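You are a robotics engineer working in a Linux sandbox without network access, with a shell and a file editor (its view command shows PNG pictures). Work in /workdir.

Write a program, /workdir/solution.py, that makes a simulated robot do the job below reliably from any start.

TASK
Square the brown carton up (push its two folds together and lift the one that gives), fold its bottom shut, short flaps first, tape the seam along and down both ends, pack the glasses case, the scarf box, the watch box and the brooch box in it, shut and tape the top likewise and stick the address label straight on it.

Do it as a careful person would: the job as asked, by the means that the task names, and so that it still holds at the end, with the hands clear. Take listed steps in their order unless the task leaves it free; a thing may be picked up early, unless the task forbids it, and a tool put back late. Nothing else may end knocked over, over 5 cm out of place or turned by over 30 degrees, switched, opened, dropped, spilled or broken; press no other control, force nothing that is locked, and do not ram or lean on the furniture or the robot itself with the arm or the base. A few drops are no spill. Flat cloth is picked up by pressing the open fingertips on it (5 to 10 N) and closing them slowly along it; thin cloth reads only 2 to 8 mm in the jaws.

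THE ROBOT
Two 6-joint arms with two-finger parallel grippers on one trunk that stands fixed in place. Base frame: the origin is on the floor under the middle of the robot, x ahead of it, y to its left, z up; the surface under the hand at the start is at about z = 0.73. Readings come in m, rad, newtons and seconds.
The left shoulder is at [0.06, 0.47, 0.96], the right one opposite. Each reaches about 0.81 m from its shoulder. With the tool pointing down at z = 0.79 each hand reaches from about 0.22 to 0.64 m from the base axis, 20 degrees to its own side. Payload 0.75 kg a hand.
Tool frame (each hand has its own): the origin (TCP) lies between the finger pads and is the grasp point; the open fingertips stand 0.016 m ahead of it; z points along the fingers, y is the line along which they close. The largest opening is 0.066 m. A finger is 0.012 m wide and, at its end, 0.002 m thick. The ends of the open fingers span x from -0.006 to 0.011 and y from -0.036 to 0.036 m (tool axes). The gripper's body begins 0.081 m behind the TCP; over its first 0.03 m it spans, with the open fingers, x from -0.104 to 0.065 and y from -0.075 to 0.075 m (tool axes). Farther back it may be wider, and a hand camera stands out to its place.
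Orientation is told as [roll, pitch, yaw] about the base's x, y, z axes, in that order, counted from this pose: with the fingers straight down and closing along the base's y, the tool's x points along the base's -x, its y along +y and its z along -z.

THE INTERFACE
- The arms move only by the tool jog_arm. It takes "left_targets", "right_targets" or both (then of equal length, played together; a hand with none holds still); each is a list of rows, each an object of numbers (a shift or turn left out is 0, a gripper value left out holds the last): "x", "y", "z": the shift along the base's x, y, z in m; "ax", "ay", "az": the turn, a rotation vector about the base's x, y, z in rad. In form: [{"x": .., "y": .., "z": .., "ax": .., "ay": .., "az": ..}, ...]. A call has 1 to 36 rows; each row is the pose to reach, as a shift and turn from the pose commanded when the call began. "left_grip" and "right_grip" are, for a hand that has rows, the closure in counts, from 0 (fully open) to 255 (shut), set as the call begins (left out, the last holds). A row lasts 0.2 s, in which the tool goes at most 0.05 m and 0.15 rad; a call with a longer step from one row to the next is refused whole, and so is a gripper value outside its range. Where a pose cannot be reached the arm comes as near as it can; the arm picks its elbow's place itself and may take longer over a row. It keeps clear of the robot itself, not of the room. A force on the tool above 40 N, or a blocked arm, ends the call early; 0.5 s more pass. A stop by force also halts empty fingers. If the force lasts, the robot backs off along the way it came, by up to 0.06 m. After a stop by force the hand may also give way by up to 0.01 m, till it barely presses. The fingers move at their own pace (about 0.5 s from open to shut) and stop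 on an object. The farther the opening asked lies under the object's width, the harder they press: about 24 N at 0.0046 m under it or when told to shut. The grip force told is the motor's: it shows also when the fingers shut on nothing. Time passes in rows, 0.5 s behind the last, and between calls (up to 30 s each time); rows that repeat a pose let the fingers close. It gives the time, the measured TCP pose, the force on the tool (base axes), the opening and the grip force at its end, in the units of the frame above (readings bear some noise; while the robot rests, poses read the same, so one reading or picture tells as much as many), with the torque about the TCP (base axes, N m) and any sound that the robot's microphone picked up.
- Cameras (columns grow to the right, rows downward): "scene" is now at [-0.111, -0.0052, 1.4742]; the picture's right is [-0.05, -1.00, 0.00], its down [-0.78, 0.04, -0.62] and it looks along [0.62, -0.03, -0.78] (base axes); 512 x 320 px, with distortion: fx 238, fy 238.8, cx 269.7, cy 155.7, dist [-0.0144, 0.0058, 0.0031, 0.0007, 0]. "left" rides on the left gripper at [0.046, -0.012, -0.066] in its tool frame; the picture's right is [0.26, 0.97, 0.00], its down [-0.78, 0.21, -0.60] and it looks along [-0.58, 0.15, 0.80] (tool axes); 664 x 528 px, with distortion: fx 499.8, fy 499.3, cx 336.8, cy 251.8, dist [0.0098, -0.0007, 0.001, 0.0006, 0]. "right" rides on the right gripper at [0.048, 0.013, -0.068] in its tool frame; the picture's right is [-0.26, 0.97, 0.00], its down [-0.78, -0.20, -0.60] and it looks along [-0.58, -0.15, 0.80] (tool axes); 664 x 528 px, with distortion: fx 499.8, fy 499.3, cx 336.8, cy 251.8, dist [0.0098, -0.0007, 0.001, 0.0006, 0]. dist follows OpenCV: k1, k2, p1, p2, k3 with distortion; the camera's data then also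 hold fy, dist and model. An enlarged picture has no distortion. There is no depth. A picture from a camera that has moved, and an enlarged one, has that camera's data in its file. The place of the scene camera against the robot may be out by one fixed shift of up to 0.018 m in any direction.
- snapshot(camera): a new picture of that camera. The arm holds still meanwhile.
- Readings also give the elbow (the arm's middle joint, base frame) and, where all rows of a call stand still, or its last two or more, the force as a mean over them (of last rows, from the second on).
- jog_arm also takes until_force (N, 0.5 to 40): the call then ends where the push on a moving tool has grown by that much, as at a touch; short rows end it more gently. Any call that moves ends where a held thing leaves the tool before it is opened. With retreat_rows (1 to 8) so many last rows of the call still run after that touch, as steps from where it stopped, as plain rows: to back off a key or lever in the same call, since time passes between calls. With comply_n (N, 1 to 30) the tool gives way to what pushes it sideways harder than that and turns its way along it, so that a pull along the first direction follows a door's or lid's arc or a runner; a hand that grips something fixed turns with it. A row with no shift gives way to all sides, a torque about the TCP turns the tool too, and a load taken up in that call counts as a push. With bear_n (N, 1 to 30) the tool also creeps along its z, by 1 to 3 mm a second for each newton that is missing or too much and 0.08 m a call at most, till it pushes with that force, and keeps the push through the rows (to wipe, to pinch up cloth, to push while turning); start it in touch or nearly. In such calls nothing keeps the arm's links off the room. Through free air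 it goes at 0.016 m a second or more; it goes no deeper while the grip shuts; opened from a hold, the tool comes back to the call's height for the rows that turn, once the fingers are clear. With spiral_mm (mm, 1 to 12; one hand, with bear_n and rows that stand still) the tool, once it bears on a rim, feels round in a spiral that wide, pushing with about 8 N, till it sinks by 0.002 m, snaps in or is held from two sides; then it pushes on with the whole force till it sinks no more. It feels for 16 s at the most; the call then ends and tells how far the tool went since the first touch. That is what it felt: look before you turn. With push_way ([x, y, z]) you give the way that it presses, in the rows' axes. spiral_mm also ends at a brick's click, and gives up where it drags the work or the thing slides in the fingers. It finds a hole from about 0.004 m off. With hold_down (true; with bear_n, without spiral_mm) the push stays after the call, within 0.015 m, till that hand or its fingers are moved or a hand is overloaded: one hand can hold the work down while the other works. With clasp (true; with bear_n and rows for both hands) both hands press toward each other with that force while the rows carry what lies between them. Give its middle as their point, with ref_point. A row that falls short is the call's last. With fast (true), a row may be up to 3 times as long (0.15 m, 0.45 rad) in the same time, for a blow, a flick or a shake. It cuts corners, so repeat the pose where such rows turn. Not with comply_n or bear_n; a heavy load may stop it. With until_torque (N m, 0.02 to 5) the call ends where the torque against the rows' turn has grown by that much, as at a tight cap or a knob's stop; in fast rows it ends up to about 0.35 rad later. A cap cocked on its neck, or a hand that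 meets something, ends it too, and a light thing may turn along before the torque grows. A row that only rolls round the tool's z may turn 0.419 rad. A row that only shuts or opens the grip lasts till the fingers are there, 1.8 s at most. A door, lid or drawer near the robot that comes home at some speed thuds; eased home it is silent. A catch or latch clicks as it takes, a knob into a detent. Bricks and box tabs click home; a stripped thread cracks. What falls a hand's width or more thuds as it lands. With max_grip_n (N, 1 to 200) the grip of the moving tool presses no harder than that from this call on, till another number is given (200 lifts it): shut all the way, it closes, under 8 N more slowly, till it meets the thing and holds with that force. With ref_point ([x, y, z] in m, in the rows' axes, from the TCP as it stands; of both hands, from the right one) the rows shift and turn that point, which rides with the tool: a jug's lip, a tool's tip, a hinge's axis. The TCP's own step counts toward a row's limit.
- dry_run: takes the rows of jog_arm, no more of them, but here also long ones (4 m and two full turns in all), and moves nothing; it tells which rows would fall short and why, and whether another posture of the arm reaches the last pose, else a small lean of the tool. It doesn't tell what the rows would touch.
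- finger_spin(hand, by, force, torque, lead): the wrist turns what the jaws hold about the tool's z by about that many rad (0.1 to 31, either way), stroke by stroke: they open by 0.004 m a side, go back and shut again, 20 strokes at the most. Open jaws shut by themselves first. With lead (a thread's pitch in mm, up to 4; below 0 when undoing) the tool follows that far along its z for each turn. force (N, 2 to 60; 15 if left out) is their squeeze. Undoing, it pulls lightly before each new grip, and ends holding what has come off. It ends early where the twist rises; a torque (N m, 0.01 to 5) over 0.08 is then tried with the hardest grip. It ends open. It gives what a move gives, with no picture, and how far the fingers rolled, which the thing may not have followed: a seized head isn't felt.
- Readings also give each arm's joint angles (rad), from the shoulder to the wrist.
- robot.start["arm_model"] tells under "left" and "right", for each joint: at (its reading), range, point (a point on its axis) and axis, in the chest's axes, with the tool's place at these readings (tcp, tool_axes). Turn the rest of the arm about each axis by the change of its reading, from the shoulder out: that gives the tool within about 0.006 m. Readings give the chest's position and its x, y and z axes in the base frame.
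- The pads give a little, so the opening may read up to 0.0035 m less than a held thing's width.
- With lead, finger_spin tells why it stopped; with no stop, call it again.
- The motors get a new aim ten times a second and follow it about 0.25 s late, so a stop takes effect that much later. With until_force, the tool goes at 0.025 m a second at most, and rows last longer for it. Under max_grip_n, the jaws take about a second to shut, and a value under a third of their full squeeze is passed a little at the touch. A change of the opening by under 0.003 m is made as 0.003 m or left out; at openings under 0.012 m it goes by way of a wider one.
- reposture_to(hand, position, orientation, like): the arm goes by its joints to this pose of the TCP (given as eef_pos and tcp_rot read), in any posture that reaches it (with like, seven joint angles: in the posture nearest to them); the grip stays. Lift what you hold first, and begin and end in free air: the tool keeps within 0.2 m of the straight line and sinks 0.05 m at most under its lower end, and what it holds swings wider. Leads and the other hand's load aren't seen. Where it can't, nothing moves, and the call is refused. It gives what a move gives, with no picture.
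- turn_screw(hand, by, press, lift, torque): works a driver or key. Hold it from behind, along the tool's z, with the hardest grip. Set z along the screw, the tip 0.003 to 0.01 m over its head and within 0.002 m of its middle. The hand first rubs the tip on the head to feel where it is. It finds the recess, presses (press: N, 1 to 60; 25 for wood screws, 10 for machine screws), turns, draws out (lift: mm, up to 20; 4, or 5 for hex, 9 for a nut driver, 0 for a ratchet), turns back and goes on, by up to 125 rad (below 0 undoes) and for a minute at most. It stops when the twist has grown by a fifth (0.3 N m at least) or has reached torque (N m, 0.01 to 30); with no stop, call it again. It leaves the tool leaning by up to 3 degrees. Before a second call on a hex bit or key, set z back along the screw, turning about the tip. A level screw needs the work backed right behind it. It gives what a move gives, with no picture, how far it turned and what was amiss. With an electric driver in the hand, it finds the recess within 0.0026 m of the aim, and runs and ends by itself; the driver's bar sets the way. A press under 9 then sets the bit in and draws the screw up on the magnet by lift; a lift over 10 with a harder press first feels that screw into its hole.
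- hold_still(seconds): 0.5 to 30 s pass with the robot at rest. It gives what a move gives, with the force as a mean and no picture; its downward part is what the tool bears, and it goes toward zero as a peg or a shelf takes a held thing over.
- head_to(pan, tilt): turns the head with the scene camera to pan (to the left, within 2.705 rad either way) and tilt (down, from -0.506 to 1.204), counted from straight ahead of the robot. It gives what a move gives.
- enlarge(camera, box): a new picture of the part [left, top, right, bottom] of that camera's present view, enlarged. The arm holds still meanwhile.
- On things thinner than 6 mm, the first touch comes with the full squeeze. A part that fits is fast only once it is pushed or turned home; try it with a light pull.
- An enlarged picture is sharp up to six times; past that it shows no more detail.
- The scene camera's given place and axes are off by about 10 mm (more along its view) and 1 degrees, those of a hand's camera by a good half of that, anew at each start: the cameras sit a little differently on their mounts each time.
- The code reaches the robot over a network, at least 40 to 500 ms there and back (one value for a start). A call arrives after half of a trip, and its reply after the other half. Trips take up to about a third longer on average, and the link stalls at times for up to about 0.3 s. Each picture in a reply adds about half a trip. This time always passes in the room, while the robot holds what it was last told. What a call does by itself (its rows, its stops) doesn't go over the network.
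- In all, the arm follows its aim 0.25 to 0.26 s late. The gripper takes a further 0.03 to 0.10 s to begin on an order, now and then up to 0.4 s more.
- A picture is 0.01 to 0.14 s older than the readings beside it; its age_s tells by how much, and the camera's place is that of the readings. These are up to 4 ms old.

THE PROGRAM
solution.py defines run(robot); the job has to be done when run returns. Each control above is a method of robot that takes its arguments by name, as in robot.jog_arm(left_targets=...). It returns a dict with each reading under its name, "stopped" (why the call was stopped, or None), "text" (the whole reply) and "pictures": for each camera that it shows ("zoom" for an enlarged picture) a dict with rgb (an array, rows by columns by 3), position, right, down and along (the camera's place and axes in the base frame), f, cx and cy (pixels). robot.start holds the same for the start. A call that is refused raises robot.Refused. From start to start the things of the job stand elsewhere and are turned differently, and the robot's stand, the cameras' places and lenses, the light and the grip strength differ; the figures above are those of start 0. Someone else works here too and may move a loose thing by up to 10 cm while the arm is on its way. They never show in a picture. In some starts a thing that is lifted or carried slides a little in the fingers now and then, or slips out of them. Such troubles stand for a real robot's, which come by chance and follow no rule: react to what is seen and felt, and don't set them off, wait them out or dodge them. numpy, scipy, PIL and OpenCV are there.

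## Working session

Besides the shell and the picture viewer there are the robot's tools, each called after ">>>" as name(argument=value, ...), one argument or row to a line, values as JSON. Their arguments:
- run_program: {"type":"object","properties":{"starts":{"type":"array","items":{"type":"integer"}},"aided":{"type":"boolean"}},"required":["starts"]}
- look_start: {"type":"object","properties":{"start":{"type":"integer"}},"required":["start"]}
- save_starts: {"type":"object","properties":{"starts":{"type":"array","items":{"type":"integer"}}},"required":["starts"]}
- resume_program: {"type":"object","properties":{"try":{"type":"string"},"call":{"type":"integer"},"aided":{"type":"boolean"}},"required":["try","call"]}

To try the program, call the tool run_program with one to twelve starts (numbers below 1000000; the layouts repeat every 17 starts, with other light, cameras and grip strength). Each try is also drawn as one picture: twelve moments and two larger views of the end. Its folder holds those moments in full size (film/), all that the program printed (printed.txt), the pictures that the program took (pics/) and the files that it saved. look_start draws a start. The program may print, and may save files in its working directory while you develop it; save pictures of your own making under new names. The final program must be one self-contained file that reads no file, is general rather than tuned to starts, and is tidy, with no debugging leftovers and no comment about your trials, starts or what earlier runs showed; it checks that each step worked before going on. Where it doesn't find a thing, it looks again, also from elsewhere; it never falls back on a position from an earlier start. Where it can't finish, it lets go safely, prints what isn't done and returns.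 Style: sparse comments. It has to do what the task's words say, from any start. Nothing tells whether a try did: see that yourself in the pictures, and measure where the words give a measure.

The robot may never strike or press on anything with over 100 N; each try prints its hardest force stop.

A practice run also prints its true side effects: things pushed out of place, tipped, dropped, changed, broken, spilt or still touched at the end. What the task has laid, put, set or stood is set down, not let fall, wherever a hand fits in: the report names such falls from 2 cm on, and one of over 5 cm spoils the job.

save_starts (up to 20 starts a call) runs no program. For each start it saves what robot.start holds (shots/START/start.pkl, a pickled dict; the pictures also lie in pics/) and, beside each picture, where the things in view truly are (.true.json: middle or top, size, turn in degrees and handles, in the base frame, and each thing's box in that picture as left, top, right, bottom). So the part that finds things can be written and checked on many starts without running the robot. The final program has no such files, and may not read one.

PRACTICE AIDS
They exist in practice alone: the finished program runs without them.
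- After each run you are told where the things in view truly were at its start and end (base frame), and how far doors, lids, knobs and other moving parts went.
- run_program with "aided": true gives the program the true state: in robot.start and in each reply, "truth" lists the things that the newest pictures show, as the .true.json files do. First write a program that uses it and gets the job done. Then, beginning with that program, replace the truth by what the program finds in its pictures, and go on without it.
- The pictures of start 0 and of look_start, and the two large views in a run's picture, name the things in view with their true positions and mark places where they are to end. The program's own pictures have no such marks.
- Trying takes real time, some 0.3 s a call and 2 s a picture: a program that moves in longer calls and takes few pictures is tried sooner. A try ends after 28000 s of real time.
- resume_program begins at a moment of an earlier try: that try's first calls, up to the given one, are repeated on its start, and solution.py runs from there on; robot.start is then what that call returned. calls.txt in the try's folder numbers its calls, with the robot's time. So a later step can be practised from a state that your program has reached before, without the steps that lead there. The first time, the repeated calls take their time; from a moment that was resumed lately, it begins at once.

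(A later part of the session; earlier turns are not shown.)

```bash
cd /workdir && cat src/50_carton.py
```

```text
# Handling the carton

HOLD = -0.05
HIGH_RIM, LOW_RIM = TABLE + FLAP + WALL + 0.001, TABLE + WALL + 0.002


def free_place(rig, x, y, yaw, rim, flaps=(0, 0, 0, 0), play=0.04):
    """The carton as near this place as the things round it allow."""
    edge = vec([(a, b, 0) for a in np.linspace(-1, 1, 9) for b in np.linspace(-1, 1, 7)]) * (LONG / 2 + BOARD, SHORT / 2 + BOARD, 0)
    foot, others = edge @ rz(rad(yaw)).T + vec(x, y, TABLE), rig.others("table", *CARTON)
    moves = [vec(a, b, 0) for a, b in itertools.product(np.linspace(-play, play, 9), repeat=2)]
    move = max(moves, key=lambda m: min(gap_to_blocks(foot + m, 0, others), 0.014) - 0.15 * norm(m)
               + min(foot[:, 0].min() + m[0] - rig.edge + 0.03, 0))
    return Box(vec(x, y, 0) + move, rad(yaw), rim, flaps)


def roomiest(hand, ways, enough=0.3):
    """Of several ways for a hand, the one that keeps its joints farthest from their ends."""
    def worth(way):
        q = vec([inverse(hand, *pose) for pose in way])
        jump = abs(np.diff(q, axis=0)).max() if len(q) > 1 else 0
        return min(min(slack(hand, pose) for pose in way), enough) - (jump > 2) - 0.02 * abs(q[:, 5]).max() * (enough > 0.2)
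    return max(ways, key=worth)


def pusher(sleeve, angle, push=0.0, press=0.0, clear=0.0, above=0.0):
    """The right hand with its fingers' sides on the fold that rises.

    As the walls stand up it leans over them and bears down with one finger's edge, so that the carton does not slide."""
    left, a = sleeve.left, rad(angle)
    corner = sleeve.middle - left * (LONG / 2 + clear) + SHORT * (Z * np.sin(a) - left * np.cos(a)) + Z * (2 * BOARD + above)
    roll, slope = rad(np.interp(angle, (45, 85), (0, 45))), rad(np.interp(angle, (20, 45, 95, 135), (6, 25, 72, 64)))
    taper = np.arctan(0.2 * np.cos(roll) + 0.46 * np.sin(roll))
    normal = left * np.cos(slope) - Z * np.sin(slope)
    R = turn(normal * rad(np.interp(angle, (70, 135), (0, -30)))) @ facing(slanted(-left, np.degrees(slope - taper)), left) @ rz(-roll)
    back = np.interp(angle, (0, 60, 90), (0.01, 0.015, 0.028))
    point = vec(0.0075 + 0.2 * back, (0.016 + 0.46 * back) * min(roll * 4, 1), 0.016 - back)
    return pressing("right", (corner - R @ point, R), unit(sleeve.middle + left * LONG / 2 - corner) * push + normal * press, corner)


def stopper(sleeve, push=0.0, press=0.0, clear=0.0, above=0.0, tilt=21):
    """The left hand with its tips on the table and their corners against the fold that stays down, as high as its crease."""
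    point = sleeve.middle + sleeve.left * (LONG / 2 + clear) + Z * (BOARD + above)
    R = facing(slanted(-sleeve.left, tilt), -sleeve.left)
    return pressing("left", (point - R @ vec(0.009, 0, 0.0155), R), -sleeve.left * push - Z * press, point)


def room_to_square(rig, sleeve):
    """The least gap between the other things and the hands or the carton, if it is squared here."""
    others = rig.others("table", *CARTON)
    upright = clasping(sleeve.middle + Z * 0.11 - sleeve.axis * 0.02, sleeve.left, LONG / 2 + 0.03, -sleeve.axis, np.eye(3), 0 * Z)
    reach = [slack("left", stopper(sleeve, clear=0.01, above=0.07)), *[slack(h, upright[h]) for h in HANDS],
             *[slack("right", pusher(sleeve, *at)) for at in ((2,), (135,), (82, 0, 0, 0, 0.07))]]
    return min((min(reach) - 0.06) * 0.1, clearance("left", stopper(sleeve, clear=0.008), others, hand_points(0.012)),
               clearance("right", pusher(sleeve, 2, clear=0.008), others, hand_points(0.03)),
               *[gap_to_blocks(Sleeve(sleeve.middle, sleeve.yaw, rad(a)).skin(), 0, others) for a in (2, 20, 45, 90, 135)],
               (sleeve.middle[0] - rig.edge - 0.085) * 0.2)


def better_place(rig, sleeve):
    """Where the flat carton can be dragged straight, with more room to square it; None if it has enough."""
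    room, others = room_to_square(rig, sleeve), rig.others("table", "platform", *CARTON)
    if room > 0.001:
        return None
    least = min(gap_to_blocks(sleeve.skin(), 0, others), 0.002) - 0.002
    best, score = None, room + 0.002
    for move in itertools.product(np.arange(-0.14, 0.15, 0.01), np.arange(-0.1, 0.11, 0.01), [0]):
        cost = 0.04 * norm(move)
        if 0.012 - cost > score and gap_to_blocks(np.vstack([sleeve.skin() + vec(move) * t for t in (0.25, 0.5, 0.75, 1)]), 0, others) > least:
            place = Sleeve(sleeve.middle + move, sleeve.yaw, FLAT)
            worth = min(room_to_square(rig, place), 0.012) - cost
            if worth > score:
                best, score = place, worth
    return best


def drag(rig, sleeve, target):
    """Moves the flat carton with the right hand's fingertips pressed on its middle."""
    def hand(middle, up=0.0, press=0.0):
        point = middle - sleeve.left * 0.09 + Z * (0.008 + up)
        return pressing("right", tip_at(point, facing(-Z, -sleeve.axis)), -Z * press, point)

    def miss():
        return (hand(target.middle)[0] - rig.pose("right")[0]) * (1, 1, 0)

    rig.go("right", hand(sleeve.middle, 0.05 + sleeve.rise[2]), grip=FULL)
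    if apart(find_sleeve(rig, sleeve.centre, [sleeve.angle], HANDS), sleeve) > 0.01:
        return
    rig.go("right", hand(sleeve.middle, 0.012 + sleeve.rise[2]))
    rig.line("right", hand(sleeve.middle), hand(sleeve.middle, 0, 6), hand(target.middle, 0, 6), speed=0.007, rest=1)
    beyond = 0 * Z
    for _ in range(3):
        if norm(miss()) > 0.003 and norm(beyond) < 0.04:
            beyond = beyond + miss() * min(1, 0.02 / norm(miss()))
            rig.line("right", hand(target.middle + beyond, 0, 6), speed=0.007, rest=1)
    reached = target.middle - miss()
    rig.line("right", hand(reached, 0, 6), hand(reached), hand(reached, 0.06), speed=0.012)


def raise_walls(rig, sleeve, tilt):
    """Pushes the two folds together and lifts the right one until the walls stand. Tells whether they did."""
    def hands(s, above):
        return {"left": stopper(s, 0, 0, 0.006, above, tilt), "right": pusher(s, np.degrees(s.angle), 0, 0, 0.006, above)}

    def squeeze(*steps, **options):
        rig.lead([{"left": stopper(s, 0.8 * push, 3, tilt=tilt), "right": pusher(s, max(a, angle), push if angle < 10 else min(push, 6))}
                  for a, push in steps], **options)
        return norm(rig.tip("left") - rig.tip("right"))

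    rig.travel(hands(sleeve, 0.07), grips={"left": 0.012, "right": 0.03})
    s = find_sleeve(rig, sleeve.centre, [sleeve.angle], HANDS)
    if apart(s, sleeve) > 0.008:
        return False
    angle, most = np.degrees(s.angle), min(15, 6.5 / (s.middle[0] - 0.29 * s.left[0] - 0.06))
    rig.travel(hands(s, 0.02))
    rig.lead([hands(s, 0.006)], speed=0.015)
    rig.settle(*HANDS, within=0.001)
    rig.lead([{"left": stopper(s, 0, 1, 0.004, tilt=tilt), "right": pusher(s, angle, clear=0.004)}], speed=0.005, rest=1)
    squeeze((2, 3), (5, 5), speed=0.006, rest=1)
    span = squeeze((5, most), speed=0.003, rest=7)
    rig.note("squeezed")
    shrunk = span - squeeze((10, most), (18, 10), (28, 7), speed=0.006, rest=1)
    rig.note(f"raised {shrunk * 1000:.0f}")
    if shrunk < 0.005 and angle < 10:
        squeeze((5, 6), (2, 2), speed=0.01)
        rig.lead([hands(s, 0.003), hands(s, 0.06)], speed=0.01)
        return False
    rig.lead([{"left": stopper(s, back, max(0, 3 - 200 * up), clear, up, lean), "right": pusher(s, max(a, angle), push, press)}
              for a, push, press, back, clear, up, lean in
              ((45, 5, 0, 3, 0, 0, tilt), (60, 2, 2, 2, 0, 0, tilt), (73, 0, 4, 1.5, 0, 0.012, 27), (84, 0, 4, 1, 0, 0.035, 35),
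               (95, 0, 4, 0.5, 0.008, 0.05, 40))], speed=0.01, rest=2)
    rig.note("stood")
    rig.line("left", stopper(s, 0, 0, 0.04, 0.07, 40), stopper(s, 0, 0, 0.1, 0.15, 34), stopper(s, 0, 0, 0.2, 0.2))
    return True


def overbend(rig, sleeve, seconds):
    """Bends the walls past square for a while, so that they spring back to square."""
    rig.note("alone")
    rig.line("right", *[pusher(sleeve, a, 0, 4) for a in (100, 110, 120, 128)], pusher(sleeve, 135, 0, 6), speed=0.012, rest=2)
    rig.note("overbent")
    rig.robot.hold_still(seconds=seconds)
    rig.line("right", *[pusher(sleeve, a, above=0.016 * min(1, (135 - a) / 25)) for a in (125, 110, 95, 85)],
             pusher(sleeve, 82, clear=0.04, above=0.07), speed=0.02)


def square_up(rig):
    seconds, drags = 10, 0
    for tilt in (21, 21, 21, 25, 18, 21, 25, 18, 21, 25, 18, 21):
        sleeve = rig.things["carton"]
        if sleeve.angle > rad(85 if seconds < 30 else 80):
            return
        target = sleeve.angle < rad(35) and drags < 5 and better_place(rig, Sleeve(sleeve.middle, sleeve.yaw, FLAT))
        angles = FLAT, rad(15), rad(45), SQUARE
        try:
            if target:
                drags += 1
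                drag(rig, sleeve, target)
            elif raise_walls(rig, sleeve, tilt):
                overbend(rig, rig.things["carton"], seconds)
                seconds, angles = min(2 * seconds, 30), angles[::-1]
        except Failed as trouble:
            print("Squaring again:", trouble)
            rig.withdraw(*HANDS)
        find_sleeve(rig, rig.things["carton"].centre, angles, HANDS)
    raise Failed("the carton does not open")


def clasping(centre, n, half, side, roll, offset, push=0.0):
    """Both hands' tips on two opposite walls: the shut left hand is the pivot, the open right one does the turning."""
    R = facing(n, roll @ side)
    axes = {"left": facing(slanted(heading(rad(-75)) - 1.5 * n, 81), -Z - 0.35 * X), "right": turn(R[:, 1] * -rad(10) * R[2, 0]) @ R}
    out = {}
    for hand, R in axes.items():
        point, inward = centre + SIDE[hand] * n * half + roll @ offset, -SIDE[hand] * n
        corner = R @ vec(0.0045, 0, 0) + inward * 0.005 * abs(inward @ R[:, 0])
        out[hand] = pressing(hand, tip_at(point - corner, R), inward * push, point)
    return out


def clasp(rig, thing, find, grasp, half, target, target_axis, angle, lift):
    """Takes the carton between the hands, turns it about the line between them and sets it down.

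    Grasp gives the carton's centre, the way to the left hand, the right hand's x and how far the tips are off the centre."""
    def hands(centre, n, gap, roll, push=0.0):
        swung = rz(bearing(n) - bearing(axis))
        return clasping(centre, n, half + gap, swung @ side, turn(n * roll), swung @ offset, push)

    def hover(thing):
        nonlocal middle, axis, side, offset
        middle, axis, side, offset = grasp(thing)
        rig.travel(hands(middle + Z * 0.04, axis, 0.03, 0), grips={"left": 0, "right": 0.06})

    push = 6
    middle, axis, side, offset = grasp(thing)
    middle, axis, side, offset = grasp(approach(thing, hover, find))
    rig.lead([hands(middle, axis, 0.012, 0)], speed=0.02)
    rig.settle(*HANDS)
    rig.lead([hands(middle, axis, 0, 0, push)], speed=0.008, rest=1)
    rig.note("clasped")
    top = vec(target[0], target[1], lift)
    steps = [hands(middle + Z * 0.03, axis, 0, 0, push)]
    for t in np.linspace(0, 1, 1 + int(abs(angle) / rad(10)))[1:]:
        s = min(1, 0.3 + 0.7 * abs(angle) * t / rad(30))
        steps.append(hands(middle + (top - middle) * s, unit(axis + (target_axis - axis) * min(1, 2 * t)), 0, angle * t, push))
    rig.lead(steps, speed=0.02, swing=0.1, rest=1)
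    rig.note("turned")
    rig.lead([hands(target, target_axis, 0, angle, push)], speed=0.012, rest=1)
    rig.note("down")
    rig.lead([hands(target, target_axis, 0.012, angle)], speed=0.01)
    rig.lead([hands(target + Z * 0.04, target_axis, 0.05, angle)])


def lying_grasp(sleeve):
    return sleeve.centre, sleeve.left, -sleeve.axis, Z * 0.018 - sleeve.axis * 0.022


def stand_on_top(rig, sleeve, place):
    """Stands the squared carton on its top flaps, with its long side from left to right."""
    clasp(rig, sleeve, lambda s: find_sleeve(rig, s.centre, [SQUARE], HANDS), lying_grasp, LONG / 2 + BOARD,
          vec(place[0], place[1], TABLE + FLAP + WALL / 2), Y, np.pi / 2, 0.91)
    return find_box(rig, Box(place, np.pi / 2, TABLE + FLAP + WALL + 0.001), free=HANDS)


def turn_over(rig, box, place):
    clasp(rig, box, lambda b: find_box(rig, b, free=HANDS), lambda b: (b.at(0, 0, -WALL / 2), b.across, Z, -Z * 0.022), SHORT / 2 + BOARD,
          place.at(0, 0, 0.003 - WALL / 2), place.across, -np.pi, 0.925)
    return find_box(rig, place, free=HANDS)


def flap_way(hand, hinge, inward, arc, fingers, opening=FULL, side=1):
    """Poses that lead the leading fingertip round a hinge: (angle from upright, radius, force).

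    The finger is on the flap's outside for side 1 and on its inside for side -1."""
    ways = []
    for sign in (1, -1):
        R = facing(fingers, sign * np.cross(Z, inward))
        finger = R @ vec(0.003, (opening / 2 + 0.001) * np.sign(R[:, 1] @ inward), 0.016)
        way = []
        for angle, radius, force in arc:
            out, onward = Z * np.cos(rad(angle)) + inward * np.sin(rad(angle)), inward * np.cos(rad(angle)) - Z * np.sin(rad(angle))
            point = hinge + out * radius - onward * BOARD * (side > 0)
            way.append(pressing(hand, (point - finger, R), onward * force * side, point))
        ways.append(way)
    return roomiest(hand, ways)


def splay_long_flaps(rig, box):
    """Bends both long flaps outward, so that the hand fits between them. Their edges need not slide on the fingers."""
    def ways(box):
        out = {}
        for hand, tilt in (("left", 35), ("right", 25)):
            tips = [FLAP * heading(-rad(a)) - 0.018 * heading(-rad(max(a, tilt + 5))) for a in (-12, 0, 15, 30, 45, 60, 72, 82)]
            arc = [(np.degrees(bearing(t)), norm(t), 1.5 * (i > 1)) for i, t in enumerate(tips)]
            out[hand] = flap_way(hand, box.at(0, SIDE[hand] * SHORT / 2), -SIDE[hand] * box.across, arc,
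                                 slanted(-SIDE[hand] * box.across, tilt) + box.along * 0.3 * (hand == "left"), 0.045, -1)
        return out

    def hover(box):
        rig.travel({h: (w[0][0] - w[0][1][:, 2] * 0.05, w[0][1]) for h, w in ways(box).items()}, grips=dict.fromkeys(HANDS, 0.045))

    for _ in range(3):
        box = approach(box, hover, lambda b: find_box(rig, b, (1, 3), HANDS))
        rig.settle(*HANDS)
        rig.follow(ways(box), speed=0.012, rest=2)
        rig.note("splayed")
        rig.robot.hold_still(seconds=8)
        rig.follow({h: [w[-2], w[-3], (w[-3][0] + Z * 0.07, w[-3][1])] for h, w in ways(box).items()}, speed=0.015)
        keep(rig, box.bent(0, -45))
        rig.park(*HANDS)
        box = find_box(rig, box.bent(0, -35), (1, 3), HANDS)
        if box.flaps[1::2].max() < -25:
            return box
    raise Failed("the long flaps do not stay apart")


def fold_short_flaps(rig, box, packed):
    """Both short flaps at once, so that the carton stays put, and well past flat, so that they stay down."""
    depth, aside, opening = (124, 0.03, 0) if packed else (138, 0, FULL)
    arc = [(-18, 0.11, 0) if packed else (-35, 0.075, 0), (-15, 0.055, 0)]
    arc += [(a, 0.045, 2) for a in range(0, depth - 4, 15)] + [(depth, 0.045, 5)]

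    def ways(box):
        box = box.near_yaw(rad(130))
        fingers = {h: slanted(-SIDE[h] * box.along, 40) for h in HANDS}
        if packed:
            fingers = {"left": slanted(box.across - 0.5 * box.along, 38), "right": slanted(box.along, 8)}
        return {h: flap_way(h, box.at(SIDE[h] * LONG / 2, aside, -0.004), -SIDE[h] * box.along, arc, fingers[h], opening) for h in HANDS}

    def hover(box):
        rig.travel({h: w[0] for h, w in ways(box).items()}, grips=dict.fromkeys(HANDS, opening))

    for _ in range(2):
        box = approach(box, hover, lambda b: find_box(rig, b, free=HANDS))
        rig.follow({h: w[1:2] for h, w in ways(box).items()})
        rig.settle(*HANDS)
        rig.follow({h: w[2:] for h, w in ways(box).items()}, speed=0.01, rest=2)
        rig.note("bent")
        rig.robot.hold_still(seconds=10)
        rig.follow({h: [(w[-1][0] + Z * 0.05, w[-1][1]), (w[0][0] + Z * 0.03, w[0][1])] for h, w in ways(box).items()}, speed=0.02)
        box = find_box(rig, Box(box.middle, box.yaw, box.rim, (75, box.flaps[1], 75, box.flaps[3])), (0, 2), HANDS)
        rig.note(f"shorts {box.flaps.round()}")
        if box.flaps[::2].min() > 40:
            return Box(box.middle, box.yaw, box.rim, np.where((1, 0, 1, 0), 78 if packed else 88, box.flaps))
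    raise Failed("the short flaps do not stay down")


def slide(rig, box, target, flap):
    """Pinches an upright flap, given by the way from the middle to it, and slides the carton to the target."""
    def way(box):
        stages = [Box(box.middle + (target.middle - box.middle) * t, box.yaw + wrap(target.yaw - box.yaw) * t, box.rim)
                  for t in np.linspace(0, 1, 10)]
        return roomiest("right", [[(b.at(flap[0] * (LONG + BOARD) / 2, flap[1] * (SHORT + BOARD) / 2, FLAP - 0.022),
                                    facing(-Z, sign * (b.across if flap[0] else b.along))) for b in stages] for sign in (1, -1)])

    def hover(box):
        p, R = way(box)[0]
        rig.go("right", (p + Z * 0.06, R), grip=0.05)

    for _ in range(3):
        box = approach(box, hover, lambda b: find_box(rig, b, free=["right"]))
        rig.line("right", way(box)[0], speed=0.02)
        rig.settle("right")
        rig.grip("right", 0, max_grip_n=200)
        rig.line("right", *[(p + Z * 0.003, R) for p, R in way(box)], speed=0.012, swing=0.08)
        rig.settle("right")
        rig.note("swung")
        rig.grip("right", 0.04)
        rig.shift("right", Z * 0.06)
        box = find_box(rig, Box(target.middle, target.yaw, box.rim, box.flaps), free=["right"])
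        if apart(box, target) < 0.016:
            return box
    raise Failed("the carton does not follow the hand")


def on_seam(box, along, across=0.0, up=0.0, force=0 * Z):
    """The open left hand with its fingertips astride the seam."""
    way = unit(box.along - box.across)
    point = box.at(along, across, BOARD + 0.004 + up)
    return pressing("left", tip_at(point, facing(slanted(way, 42), -way)), force, point)


def fold_long_flaps(rig, box, packed, along=0.025):
    """Folds both long flaps flat and leaves the left hand holding them down.

    In the packed carton the short flaps stay half up, so the right hand first holds these down for the left flap."""
    def on_flap(angle, radius):
        return radius * np.sin(rad(angle)) - BOARD * np.cos(rad(angle)), radius * np.cos(rad(angle)) + BOARD * np.sin(rad(angle))

    def right(inward, up, push=1.5, press=0.0):
        point = box.at(along, inward - SHORT / 2 - 0.008, up + 0.003)
        return pressing("right", tip_at(point, facing(slanted(box.across, 35), box.across)), box.across * push - Z * press, point)

    def left(inward, up, push=1.5, press=0.0):
        return on_seam(box, along + 0.01, SHORT / 2 + 0.031 - inward, up - BOARD, -box.across * push - Z * press)

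    def wedge(back, up, push=0.0):
        point = box.at(0, SHORT / 2 - 0.004 - back, up)
        return pressing("right", tip_at(point, facing(slanted(box.across, 56), -box.across)), box.across * push, point)

    def right_way():
        return [right(*s) for s in arc] + [right(*on_flap(a, 0.062), *more) for a, *more in ((60, 1, 2), (75, 0.5, 4), (90, 0, 9))]

    def hover(seen):
        nonlocal box
        box = seen
        rig.travel({"left": left(*outside), "right": wedge(0.05, 0.11) if packed else right(*outside)}, grips=dict.fromkeys(HANDS, FULL))

    outside = (-0.085 if packed else -0.035, 0.055, 0)
    arc = [on_flap(a, 0.07) for a in (-45, -30, -15, 0, 15, 30, 44)[0 if packed else 2:]]
    box = approach(box.near_yaw(0), hover, lambda b: find_box(rig, b, free=HANDS))
    if packed:
        rig.line("right", wedge(0.012, 0.04), speed=0.02)
        rig.settle(*HANDS)
        rig.line("right", wedge(0.008, 0), wedge(0.002, -0.018), speed=0.01, rest=1)
        rig.note("wedged")
        rig.follow({"left": [left(*s, 2) for s in arc], "right": [wedge(0.002, -0.018, 2 * (i > 0)) for i in range(len(arc))]}, speed=0.012)
        rig.follow({"left": [left(*arc[-1], 3, 1.5)], "right": [wedge(0.002, -0.018, 3)]}, rest=12)
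        rig.grip("right", 0.02)
        rig.note("left half")
        rig.follow({"left": [left(*on_flap(a, 0.07), 1, 2) for a in (52, 60, 68)],
                    "right": [wedge(0.015, -0.01), wedge(0.04, 0.005), wedge(0.075, 0.028)]}, speed=0.012)
        rig.follow({"left": [left(*on_flap(a, 0.07), 0, f) for a, f in ((76, 3), (85, 5), (90, 8))],
                    "right": [wedge(0.11, 0.06), wedge(0.14, 0.09), wedge(0.17, 0.12)]}, speed=0.012)
        rig.note("left flat")
        if rig.tip("left")[2] > box.rim + 0.02:
            raise Failed("the first long flap does not go down")
        box = find_box(rig, Box(box.middle, box.yaw, box.rim, (90, 90, 90, box.flaps[3])), [3])
        rig.go("right", right(*outside), grip=FULL)
        rig.line("left", left(0.065, BOARD, 0, 8), speed=0.01)
        rig.line("right", *right_way(), speed=0.012, rest=3)
    else:
        rig.settle(*HANDS)
        rig.follow({"left": [left(*s) for s in arc] + [left(*on_flap(a, 0.067), *more) for a, *more in ((60, 1, 2), (75, 0.5, 4), (90, 0, 8))],
                    "right": right_way()}, speed=0.01, rest=3)
    rig.note("folded")
    if max(rig.tip(h)[2] for h in HANDS) > box.rim + 0.02:
        raise Failed("the long flaps do not go down")
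    box = find_box(rig, box.bent(90, 90))
    rig.line("left", left(0.07, BOARD + 0.004, 0, 3), on_seam(box, HOLD + 0.015, 0.02, 0.005, -box.across - Z * 2),
             on_seam(box, HOLD, 0, 0.004, -box.across - Z * 2), speed=0.01, rest=1)
    rig.settle("left", within=0.006)
    rig.line("left", on_seam(box, HOLD, force=-Z * 9), speed=0.01, rest=1)
    rig.line("right", right(0.06, 0.04, 0), right(-0.03, 0.08, 0))
    rig.note("held")
    return find_box(rig, box)
```

```bash
cd /workdir && cat src/60_tape.py src/90_job.py
```

```text
# Taping

GUN_GRIP = vec(-0.191, 0.037, -0.009)
GUN_DROOP = rad(45)
GUN_BALLS = vec((0, 0, 0, 0.03), (-0.05, 0.02, 0, 0.03), (-0.106, 0.061, 0, 0.06), (-0.2, 0.037, 0, 0.022), (-0.28, 0.037, 0, 0.022))
GUN_STRIP = np.vstack([GUN_ROLLER, prism([(-0.105, 0.009, 0)], Z * 0.024, -Z * 0.024)])
# The handle rocks in the jaws: the nose is up by so many degrees under a load from below, without one and under one from above.
LOADED, FREE, STUBBED = 3.5, 1, -3.5
STEEP, SHALLOW = 75, 28
END, TOP = LONG / 2 + BOARD + ROLLER, BOARD + ROLLER


def hold_gun(rig, origin, axes):
    rig.gun = origin, axes
    rig.load["right"] = [np.c_[origin + GUN_BALLS[:, :3] @ axes.T, GUN_BALLS[:, 3]]]
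    rig.weight["right"] = 3.0, origin + axes @ vec(-0.12, 0.05, 0)


def slipped(hold, roll=0.0, droop=0.0, aside=0.0, rock=0.0):
    """The gun's origin and axes in the hand after it has turned about the grip and slid."""
    origin, axes = hold
    turned = axes @ turn(vec(roll, droop, rad(rock)))
    return origin + axes @ (GUN_GRIP + Z * aside) - turned @ GUN_GRIP, turned


def roller_point(rig, rock):
    p, R = rig.pose("right")
    return p + R @ slipped(rig.gun, rock=rock)[0]


def gun_picture(rig, rock):
    """A layer that shows how the gun sits in the hand."""
    def shape(x):
        origin, axes = slipped(hold, *x, rock)
        return [p + (origin + part @ axes.T) @ R.T for part in (GUN_ROLL, GUN_HANDLE, GUN_STRIP)]

    if rig.width("right") < 0.012:
        raise Failed("the tape gun has left the hand")
    (p, R), hold = rig.pose("right"), rig.gun
    view = rig.zoom(p + R @ (hold[0] + hold[1] @ vec(-0.11, 0.04, 0)), 3.6)
    return view, evidence(rig, view, ["red", "tape"]), shape


def fit_hold(rig, layers, spread):
    for reach in (1, 3):
        x = fit(layers, np.zeros(3), vec(spread) * reach, 22, stay=60)
        match, seen = edge_match(*layers[-1][:2], layers[-1][2](x)[:1])
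        print(f"   hold {np.degrees(x[:2]).round(1)} {x[2] * 1000:.1f} match {match:.2f} {seen:.2f}")
        if match > 0.7 and seen > 0.15:
            hold_gun(rig, *slipped(rig.gun, *x))
            return True
    return False


def gun_way(gun):
    """The hand on the gun's handle, from lying flat to raised about the nose, and lifted off."""
    point, nose = gun.origin + rz(gun.yaw) @ GUN_GRIP, gun.origin + rz(gun.yaw) @ vec(0.005, 0, -0.029)
    points = [nose + turn(heading(gun.yaw + np.pi / 2) * rad(a)) @ (point - nose) for a in (0, 7, 15, 25, 35, 45)]
    return roomiest("right", [[(p, rz(gun.yaw + rad(skew) + np.pi) @ DOWN) for p in points + [points[-1] + Z * 0.04]]
                              for skew in (0, -4, 4, -8, 8)], 0.12)


def fetch_gun(rig):
    """In a light grip the gun's nose stays down as the handle is raised, until the handle rests against the gripper's body."""
    def hover(gun):
        p, R = gun_way(gun)[0]
        rig.go("right", (p + Z * 0.09, R), grip=0.055)

    def find(gun):
        return keep(rig, rig.search("tape gun", lambda view: spot_gun(rig, view, gun) or spot_gun(rig, view), gun.middle, 3.2, ["right"]))

    for _ in range(3):
        way = gun_way(approach(rig.things["tape gun"], hover, find))
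        p, R = way[0]
        rig.line("right", (p + Z * 0.035, R), speed=0.02)
        rig.settle("right")
        rig.line("right", way[0], speed=0.01)
        if abs(rig.grip("right", 0, rest=6, max_grip_n=12) - 0.021) < 0.006:
            rig.weight["right"] = 1.5, np.zeros(3)
            rig.line("right", *way[1:-1], (way[-2][0] + Z * 0.008, R), speed=0.012)
            if rig.grip("right", 0, rest=6, max_grip_n=200) > 0.012:
                axes = (ry(-GUN_DROOP) @ DOWN @ rz(np.pi)).T
                hold_gun(rig, axes @ -GUN_GRIP, axes)
                rig.line("right", way[-1], speed=0.02)
                return
        rig.withdraw("right")
    raise Failed("the tape gun cannot be taken")


def put_gun_back(rig, gun):
    """Sets the sunken nose down first and lays the handle down round it."""
    way = gun_way(gun)[::-1]
    rig.go("right", way[0], pace=0.6)
    rig.line("right", way[1], speed=0.01)
    rig.weight["right"] = 0.0, np.zeros(3)
    rig.line("right", *way[2:], speed=0.01, rest=1, max_grip_n=12)
    rig.grip("right", 0.05, max_grip_n=200)
    rig.load["right"], rig.gun = (), None
    rig.shift("right", Z * 0.08, speed=0.02)


def beside_seam(box, along, up=0.0, force=0 * Z):
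    """The open left hand with both fingertips on the left flap, out of the gun's way."""
    way = unit(box.along * 0.3 - box.across)
    point = box.at(along, 0.062, BOARD + 0.004 + up)
    return pressing("left", tip_at(point, facing(slanted(way, 45), way)), force, point)


class Taping:
    """Rolls tape up the far end, along the seam and down the near end. The left hand holds the flaps until the tape does."""

    def __init__(self, rig, box):
        self.rig, self.box, self.aside, self.force = rig, box, 0.0, 1.0
        self.give, self.lead, self.astride, self.far_done = 0.0, 0.0, True, False

    def pose(self, along, up, pitch, rock=FREE, ahead=0.0, press=0.0):
        """The roller on the seam's line and the gun's nose down by pitch. It leans so that its load holds it against the gripper."""
        box = self.box
        push = (box.along * ahead - Z * press) * self.force
        axis = unit(0.012 * push - box.across)
        gun = facing(axis, box.along * np.cos(rad(pitch)) - Z * np.sin(rad(pitch)))
        origin, axes = slipped(self.rig.gun, rock=rock)
        point, R = box.at(along, self.aside, up), gun @ axes.T
        return pressing("right", (point - R @ origin, R), push, point)

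    def roll(self, *steps, speed=0.006, **options):
        """Tells whether tape was heard to unroll."""
        before = self.rig.rips
        self.rig.line("right", *[self.pose(*s) for s in steps], speed=speed, swing=0.06, **options)
        return self.rig.rips > before

    def where(self, rock):
        return (roller_point(self.rig, rock) - self.box.at(0, 0)) @ rz(self.box.yaw)

    def on_top(self, along, press=5.0, above=0.0, ahead=0.0):
        return along + self.lead, TOP + self.give + above, STEEP, LOADED, ahead, press

    def look(self, rock):
        self.box = find_box(self.rig, self.box)
        fit_hold(self.rig, [gun_picture(self.rig, rock)], (0.002, 0.025, 0.0003))
        gshow(self.rig, self.box)

    def arrive(self):
        for along in (0.12, 0.1, 0.13):
            layers = []
            for pitch in (SHALLOW, STEEP):
                self.rig.go("right", self.pose(along, 0.09, pitch), pace=0.6)
                layers.append(gun_picture(self.rig, FREE))
            if fit_hold(self.rig, layers, (0.07, 0.06, 0.007)):
                self.box = find_box(self.rig, self.box)
                return
        raise Failed("the tape gun is not seen in the hand")

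    def far_end(self):
        aside = self.aside
        self.roll((END + 0.014, 0.04, STEEP), speed=0.012)
        for shift in (0, 0.006, -0.006):
            self.aside = aside + shift
            self.roll((END + 0.014, -0.033, STEEP), speed=0.012)
            self.rig.settle("right")
            heard = self.roll((END - 0.006, -0.033, STEEP), (END - 0.006, -0.033, STEEP, LOADED, -3), speed=0.005, rest=1)
            gshow(self.rig, self.box, "on")
            self.far_done |= self.roll((END - 0.006, -0.01, STEEP, LOADED, -3), speed=0.005, rest=1) or heard
            gshow(self.rig, self.box, "up")
            if self.far_done or shift < 0:
                break
            self.roll((END, -0.01, STEEP), (END + 0.014, -0.01, STEEP))
        self.aside, self.lead = aside, np.clip(self.where(LOADED)[0] - END, -0.02, 0.005)
        print("   lead", self.lead)
        self.roll(self.on_top(END - 0.002, 0, -0.009, -3), self.on_top(END - 0.012, 1, 0, -2), self.on_top(0.108, 3, 0, -1.5),
                  self.on_top(0.095), speed=0.005)

    def bear(self, along):
        """Finds how high the roller seems to be when it bears on the top."""
        for _ in range(3):
            self.roll(self.on_top(along), rest=1)
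            miss = self.where(LOADED)[2] - TOP - self.give
            self.give = np.clip(self.give + miss, -0.012, 0.012)
            print(f"   give {self.give * 1000:.1f}")
            if abs(miss) < 0.0015:
                return

    def make_way(self):
        rig, box = self.rig, self.box
        rig.line("left", on_seam(box, HOLD), on_seam(box, HOLD - 0.01, 0.02, 0.03), on_seam(box, HOLD - 0.03, 0.1, 0.05), speed=0.02)
        rig.go("left", beside_seam(box, 0.02, 0.04))
        rig.settle("left")
        rig.line("left", beside_seam(box, 0.02), beside_seam(box, 0.02, force=-Z * 9), speed=0.01)
        self.astride = False

    def seam(self):
        """Tells whether it got to the end. The roller is eased and set right wherever it has run off the line."""
        stops, rips = (0.095, 0.04, -0.02, -0.075, -0.13), self.rig.rips
        for here, there in zip(stops, stops[1:]):
            self.bear(here)
            self.look(LOADED)
            if abs(self.where(LOADED)[1] - self.aside) > 0.004:
                self.roll(self.on_top(here, 0), self.on_top(here, 0, 0.003), rest=1)
                self.rig.settle("right")
                self.roll(self.on_top(here, 0), self.on_top(here))
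            if self.astride and there < 0:
                if self.rig.rips == rips:
                    self.roll(self.on_top(here, 0), self.on_top(here, 0, 0.08))
                    return False
                self.make_way()
            self.roll(self.on_top(there))
        return True

    def near_end(self):
        """The roller runs off the edge, is pushed against the wall and rolled down it. Then the blade cuts."""
        gshow(self.rig, self.box, "edge")
        self.roll((-END - 0.008 + self.lead, 0.008, STEEP, LOADED))
        self.rig.settle("right")
        self.look(LOADED)
        self.roll((-END - 0.012, 0, SHALLOW), speed=0.012)
        aside = self.aside
        for shift in (0, 0.006, -0.006):
            self.aside = aside + shift
            self.roll((-END - 0.012, -0.016, SHALLOW))
            self.rig.settle("right")
            gshow(self.rig, self.box, "before")
            heard = self.roll((-END, -0.016, SHALLOW), (-END, -0.012, SHALLOW, STUBBED, 3), speed=0.005, rest=1)
            gshow(self.rig, self.box, "on")
            if self.roll((-END, -0.04, SHALLOW, STUBBED, 3, 0.5), speed=0.005) or heard or shift < 0:
                break
            self.roll((-END, -0.04, SHALLOW, STUBBED), (-END - 0.012, -0.04, SHALLOW))
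        gshow(self.rig, self.box, "down")
        self.aside = aside
        self.roll((-END, -0.04, 52, STUBBED, 3, 0.5))
        self.roll((-END - 0.04, -0.03, 52), (-END - 0.05, 0.06, 52), speed=0.015)

    def strip(self):
        self.arrive()
        self.far_end()
        if self.seam():
            self.near_end()


def bare_spots(rig, box):
    """How many stretches of the seam and of the near end show no tape."""
    view = rig.zoom(box.at(-0.02, 0), 3.2)
    found = evidence(rig, view, ["tape"], ["carton", "table"])
    steps = np.linspace(-1, 1, 5)
    cells = [[box.at(middle + 0.005 * a, 0.012 * b, BOARD) for a in steps for b in steps] for middle in np.linspace(-0.108, 0.108, 10)]
    cells.append([box.at(-LONG / 2 - BOARD, 0.012 * b, -0.025 + 0.01 * a) for a in steps for b in steps])
    shares = view.sample(vec(cells), found).mean(1)
    print("   cells", shares.round(1))
    return int((shares < 0.2).sum())


def tape_seam(rig, box, home):
    taping = Taping(rig, box)
    for taping.aside, taping.force in ((0, 1), (0, 1.3), (0.005, 1.3), (-0.005, 1.3)):
        taping.strip()
        rig.go("right", gun_way(home)[-1], pace=0.6)
        box = taping.box = find_box(rig, taping.box)
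        if not taping.astride and not bare_spots(rig, box) and taping.far_done:
            rig.line("left", beside_seam(box, 0.02), beside_seam(box, 0.02, 0.05))
            return box
    raise Failed("the tape does not cover the seam and both ends")


# The job


def stand(rig):
    review_items(rig)
    stand_on_top(rig, rig.things["carton"], free_place(rig, 0.41, -0.18, 90, HIGH_RIM).middle)


def bottom_shorts(rig):
    box = fold_short_flaps(rig, rig.things["carton"], False)
    rig.park("left")
    slide(rig, box, free_place(rig, 0.4, -0.17, 158, HIGH_RIM, play=0.015), (0, 1))


def longs(rig):
    fold_long_flaps(rig, rig.things["carton"], False)


def gun(rig):
    rig.home = rig.things["tape gun"]
    fetch_gun(rig)


def tape(rig):
    tape_seam(rig, rig.things["carton"], rig.home)
    put_gun_back(rig, rig.home)
    rig.park(*HANDS)
    rig.note("taped", 3)


def turn_up(rig):
    review_items(rig)
    turn_over(rig, rig.things["carton"].near_yaw(0), free_place(rig, 0.42, -0.21, -5, LOW_RIM))


def splay(rig):
    splay_long_flaps(rig, rig.things["carton"])


def swing(rig):
    rig.park("left")
    slide(rig, rig.things["carton"].near_yaw(0), free_place(rig, 0.4, -0.17, -22, LOW_RIM, play=0.015), (-1, 0))


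def top_shorts(rig):
    keep(rig, fold_short_flaps(rig, rig.things["carton"], True))


def top_longs(rig):
    fold_long_flaps(rig, rig.things["carton"], True)


def label(rig):
    stick_label(rig)


STEPS = [take_stock, square_up, stand, bottom_shorts, longs, gun, tape, turn_up, splay, pack, swing, top_shorts, top_longs, gun, tape, label]
```

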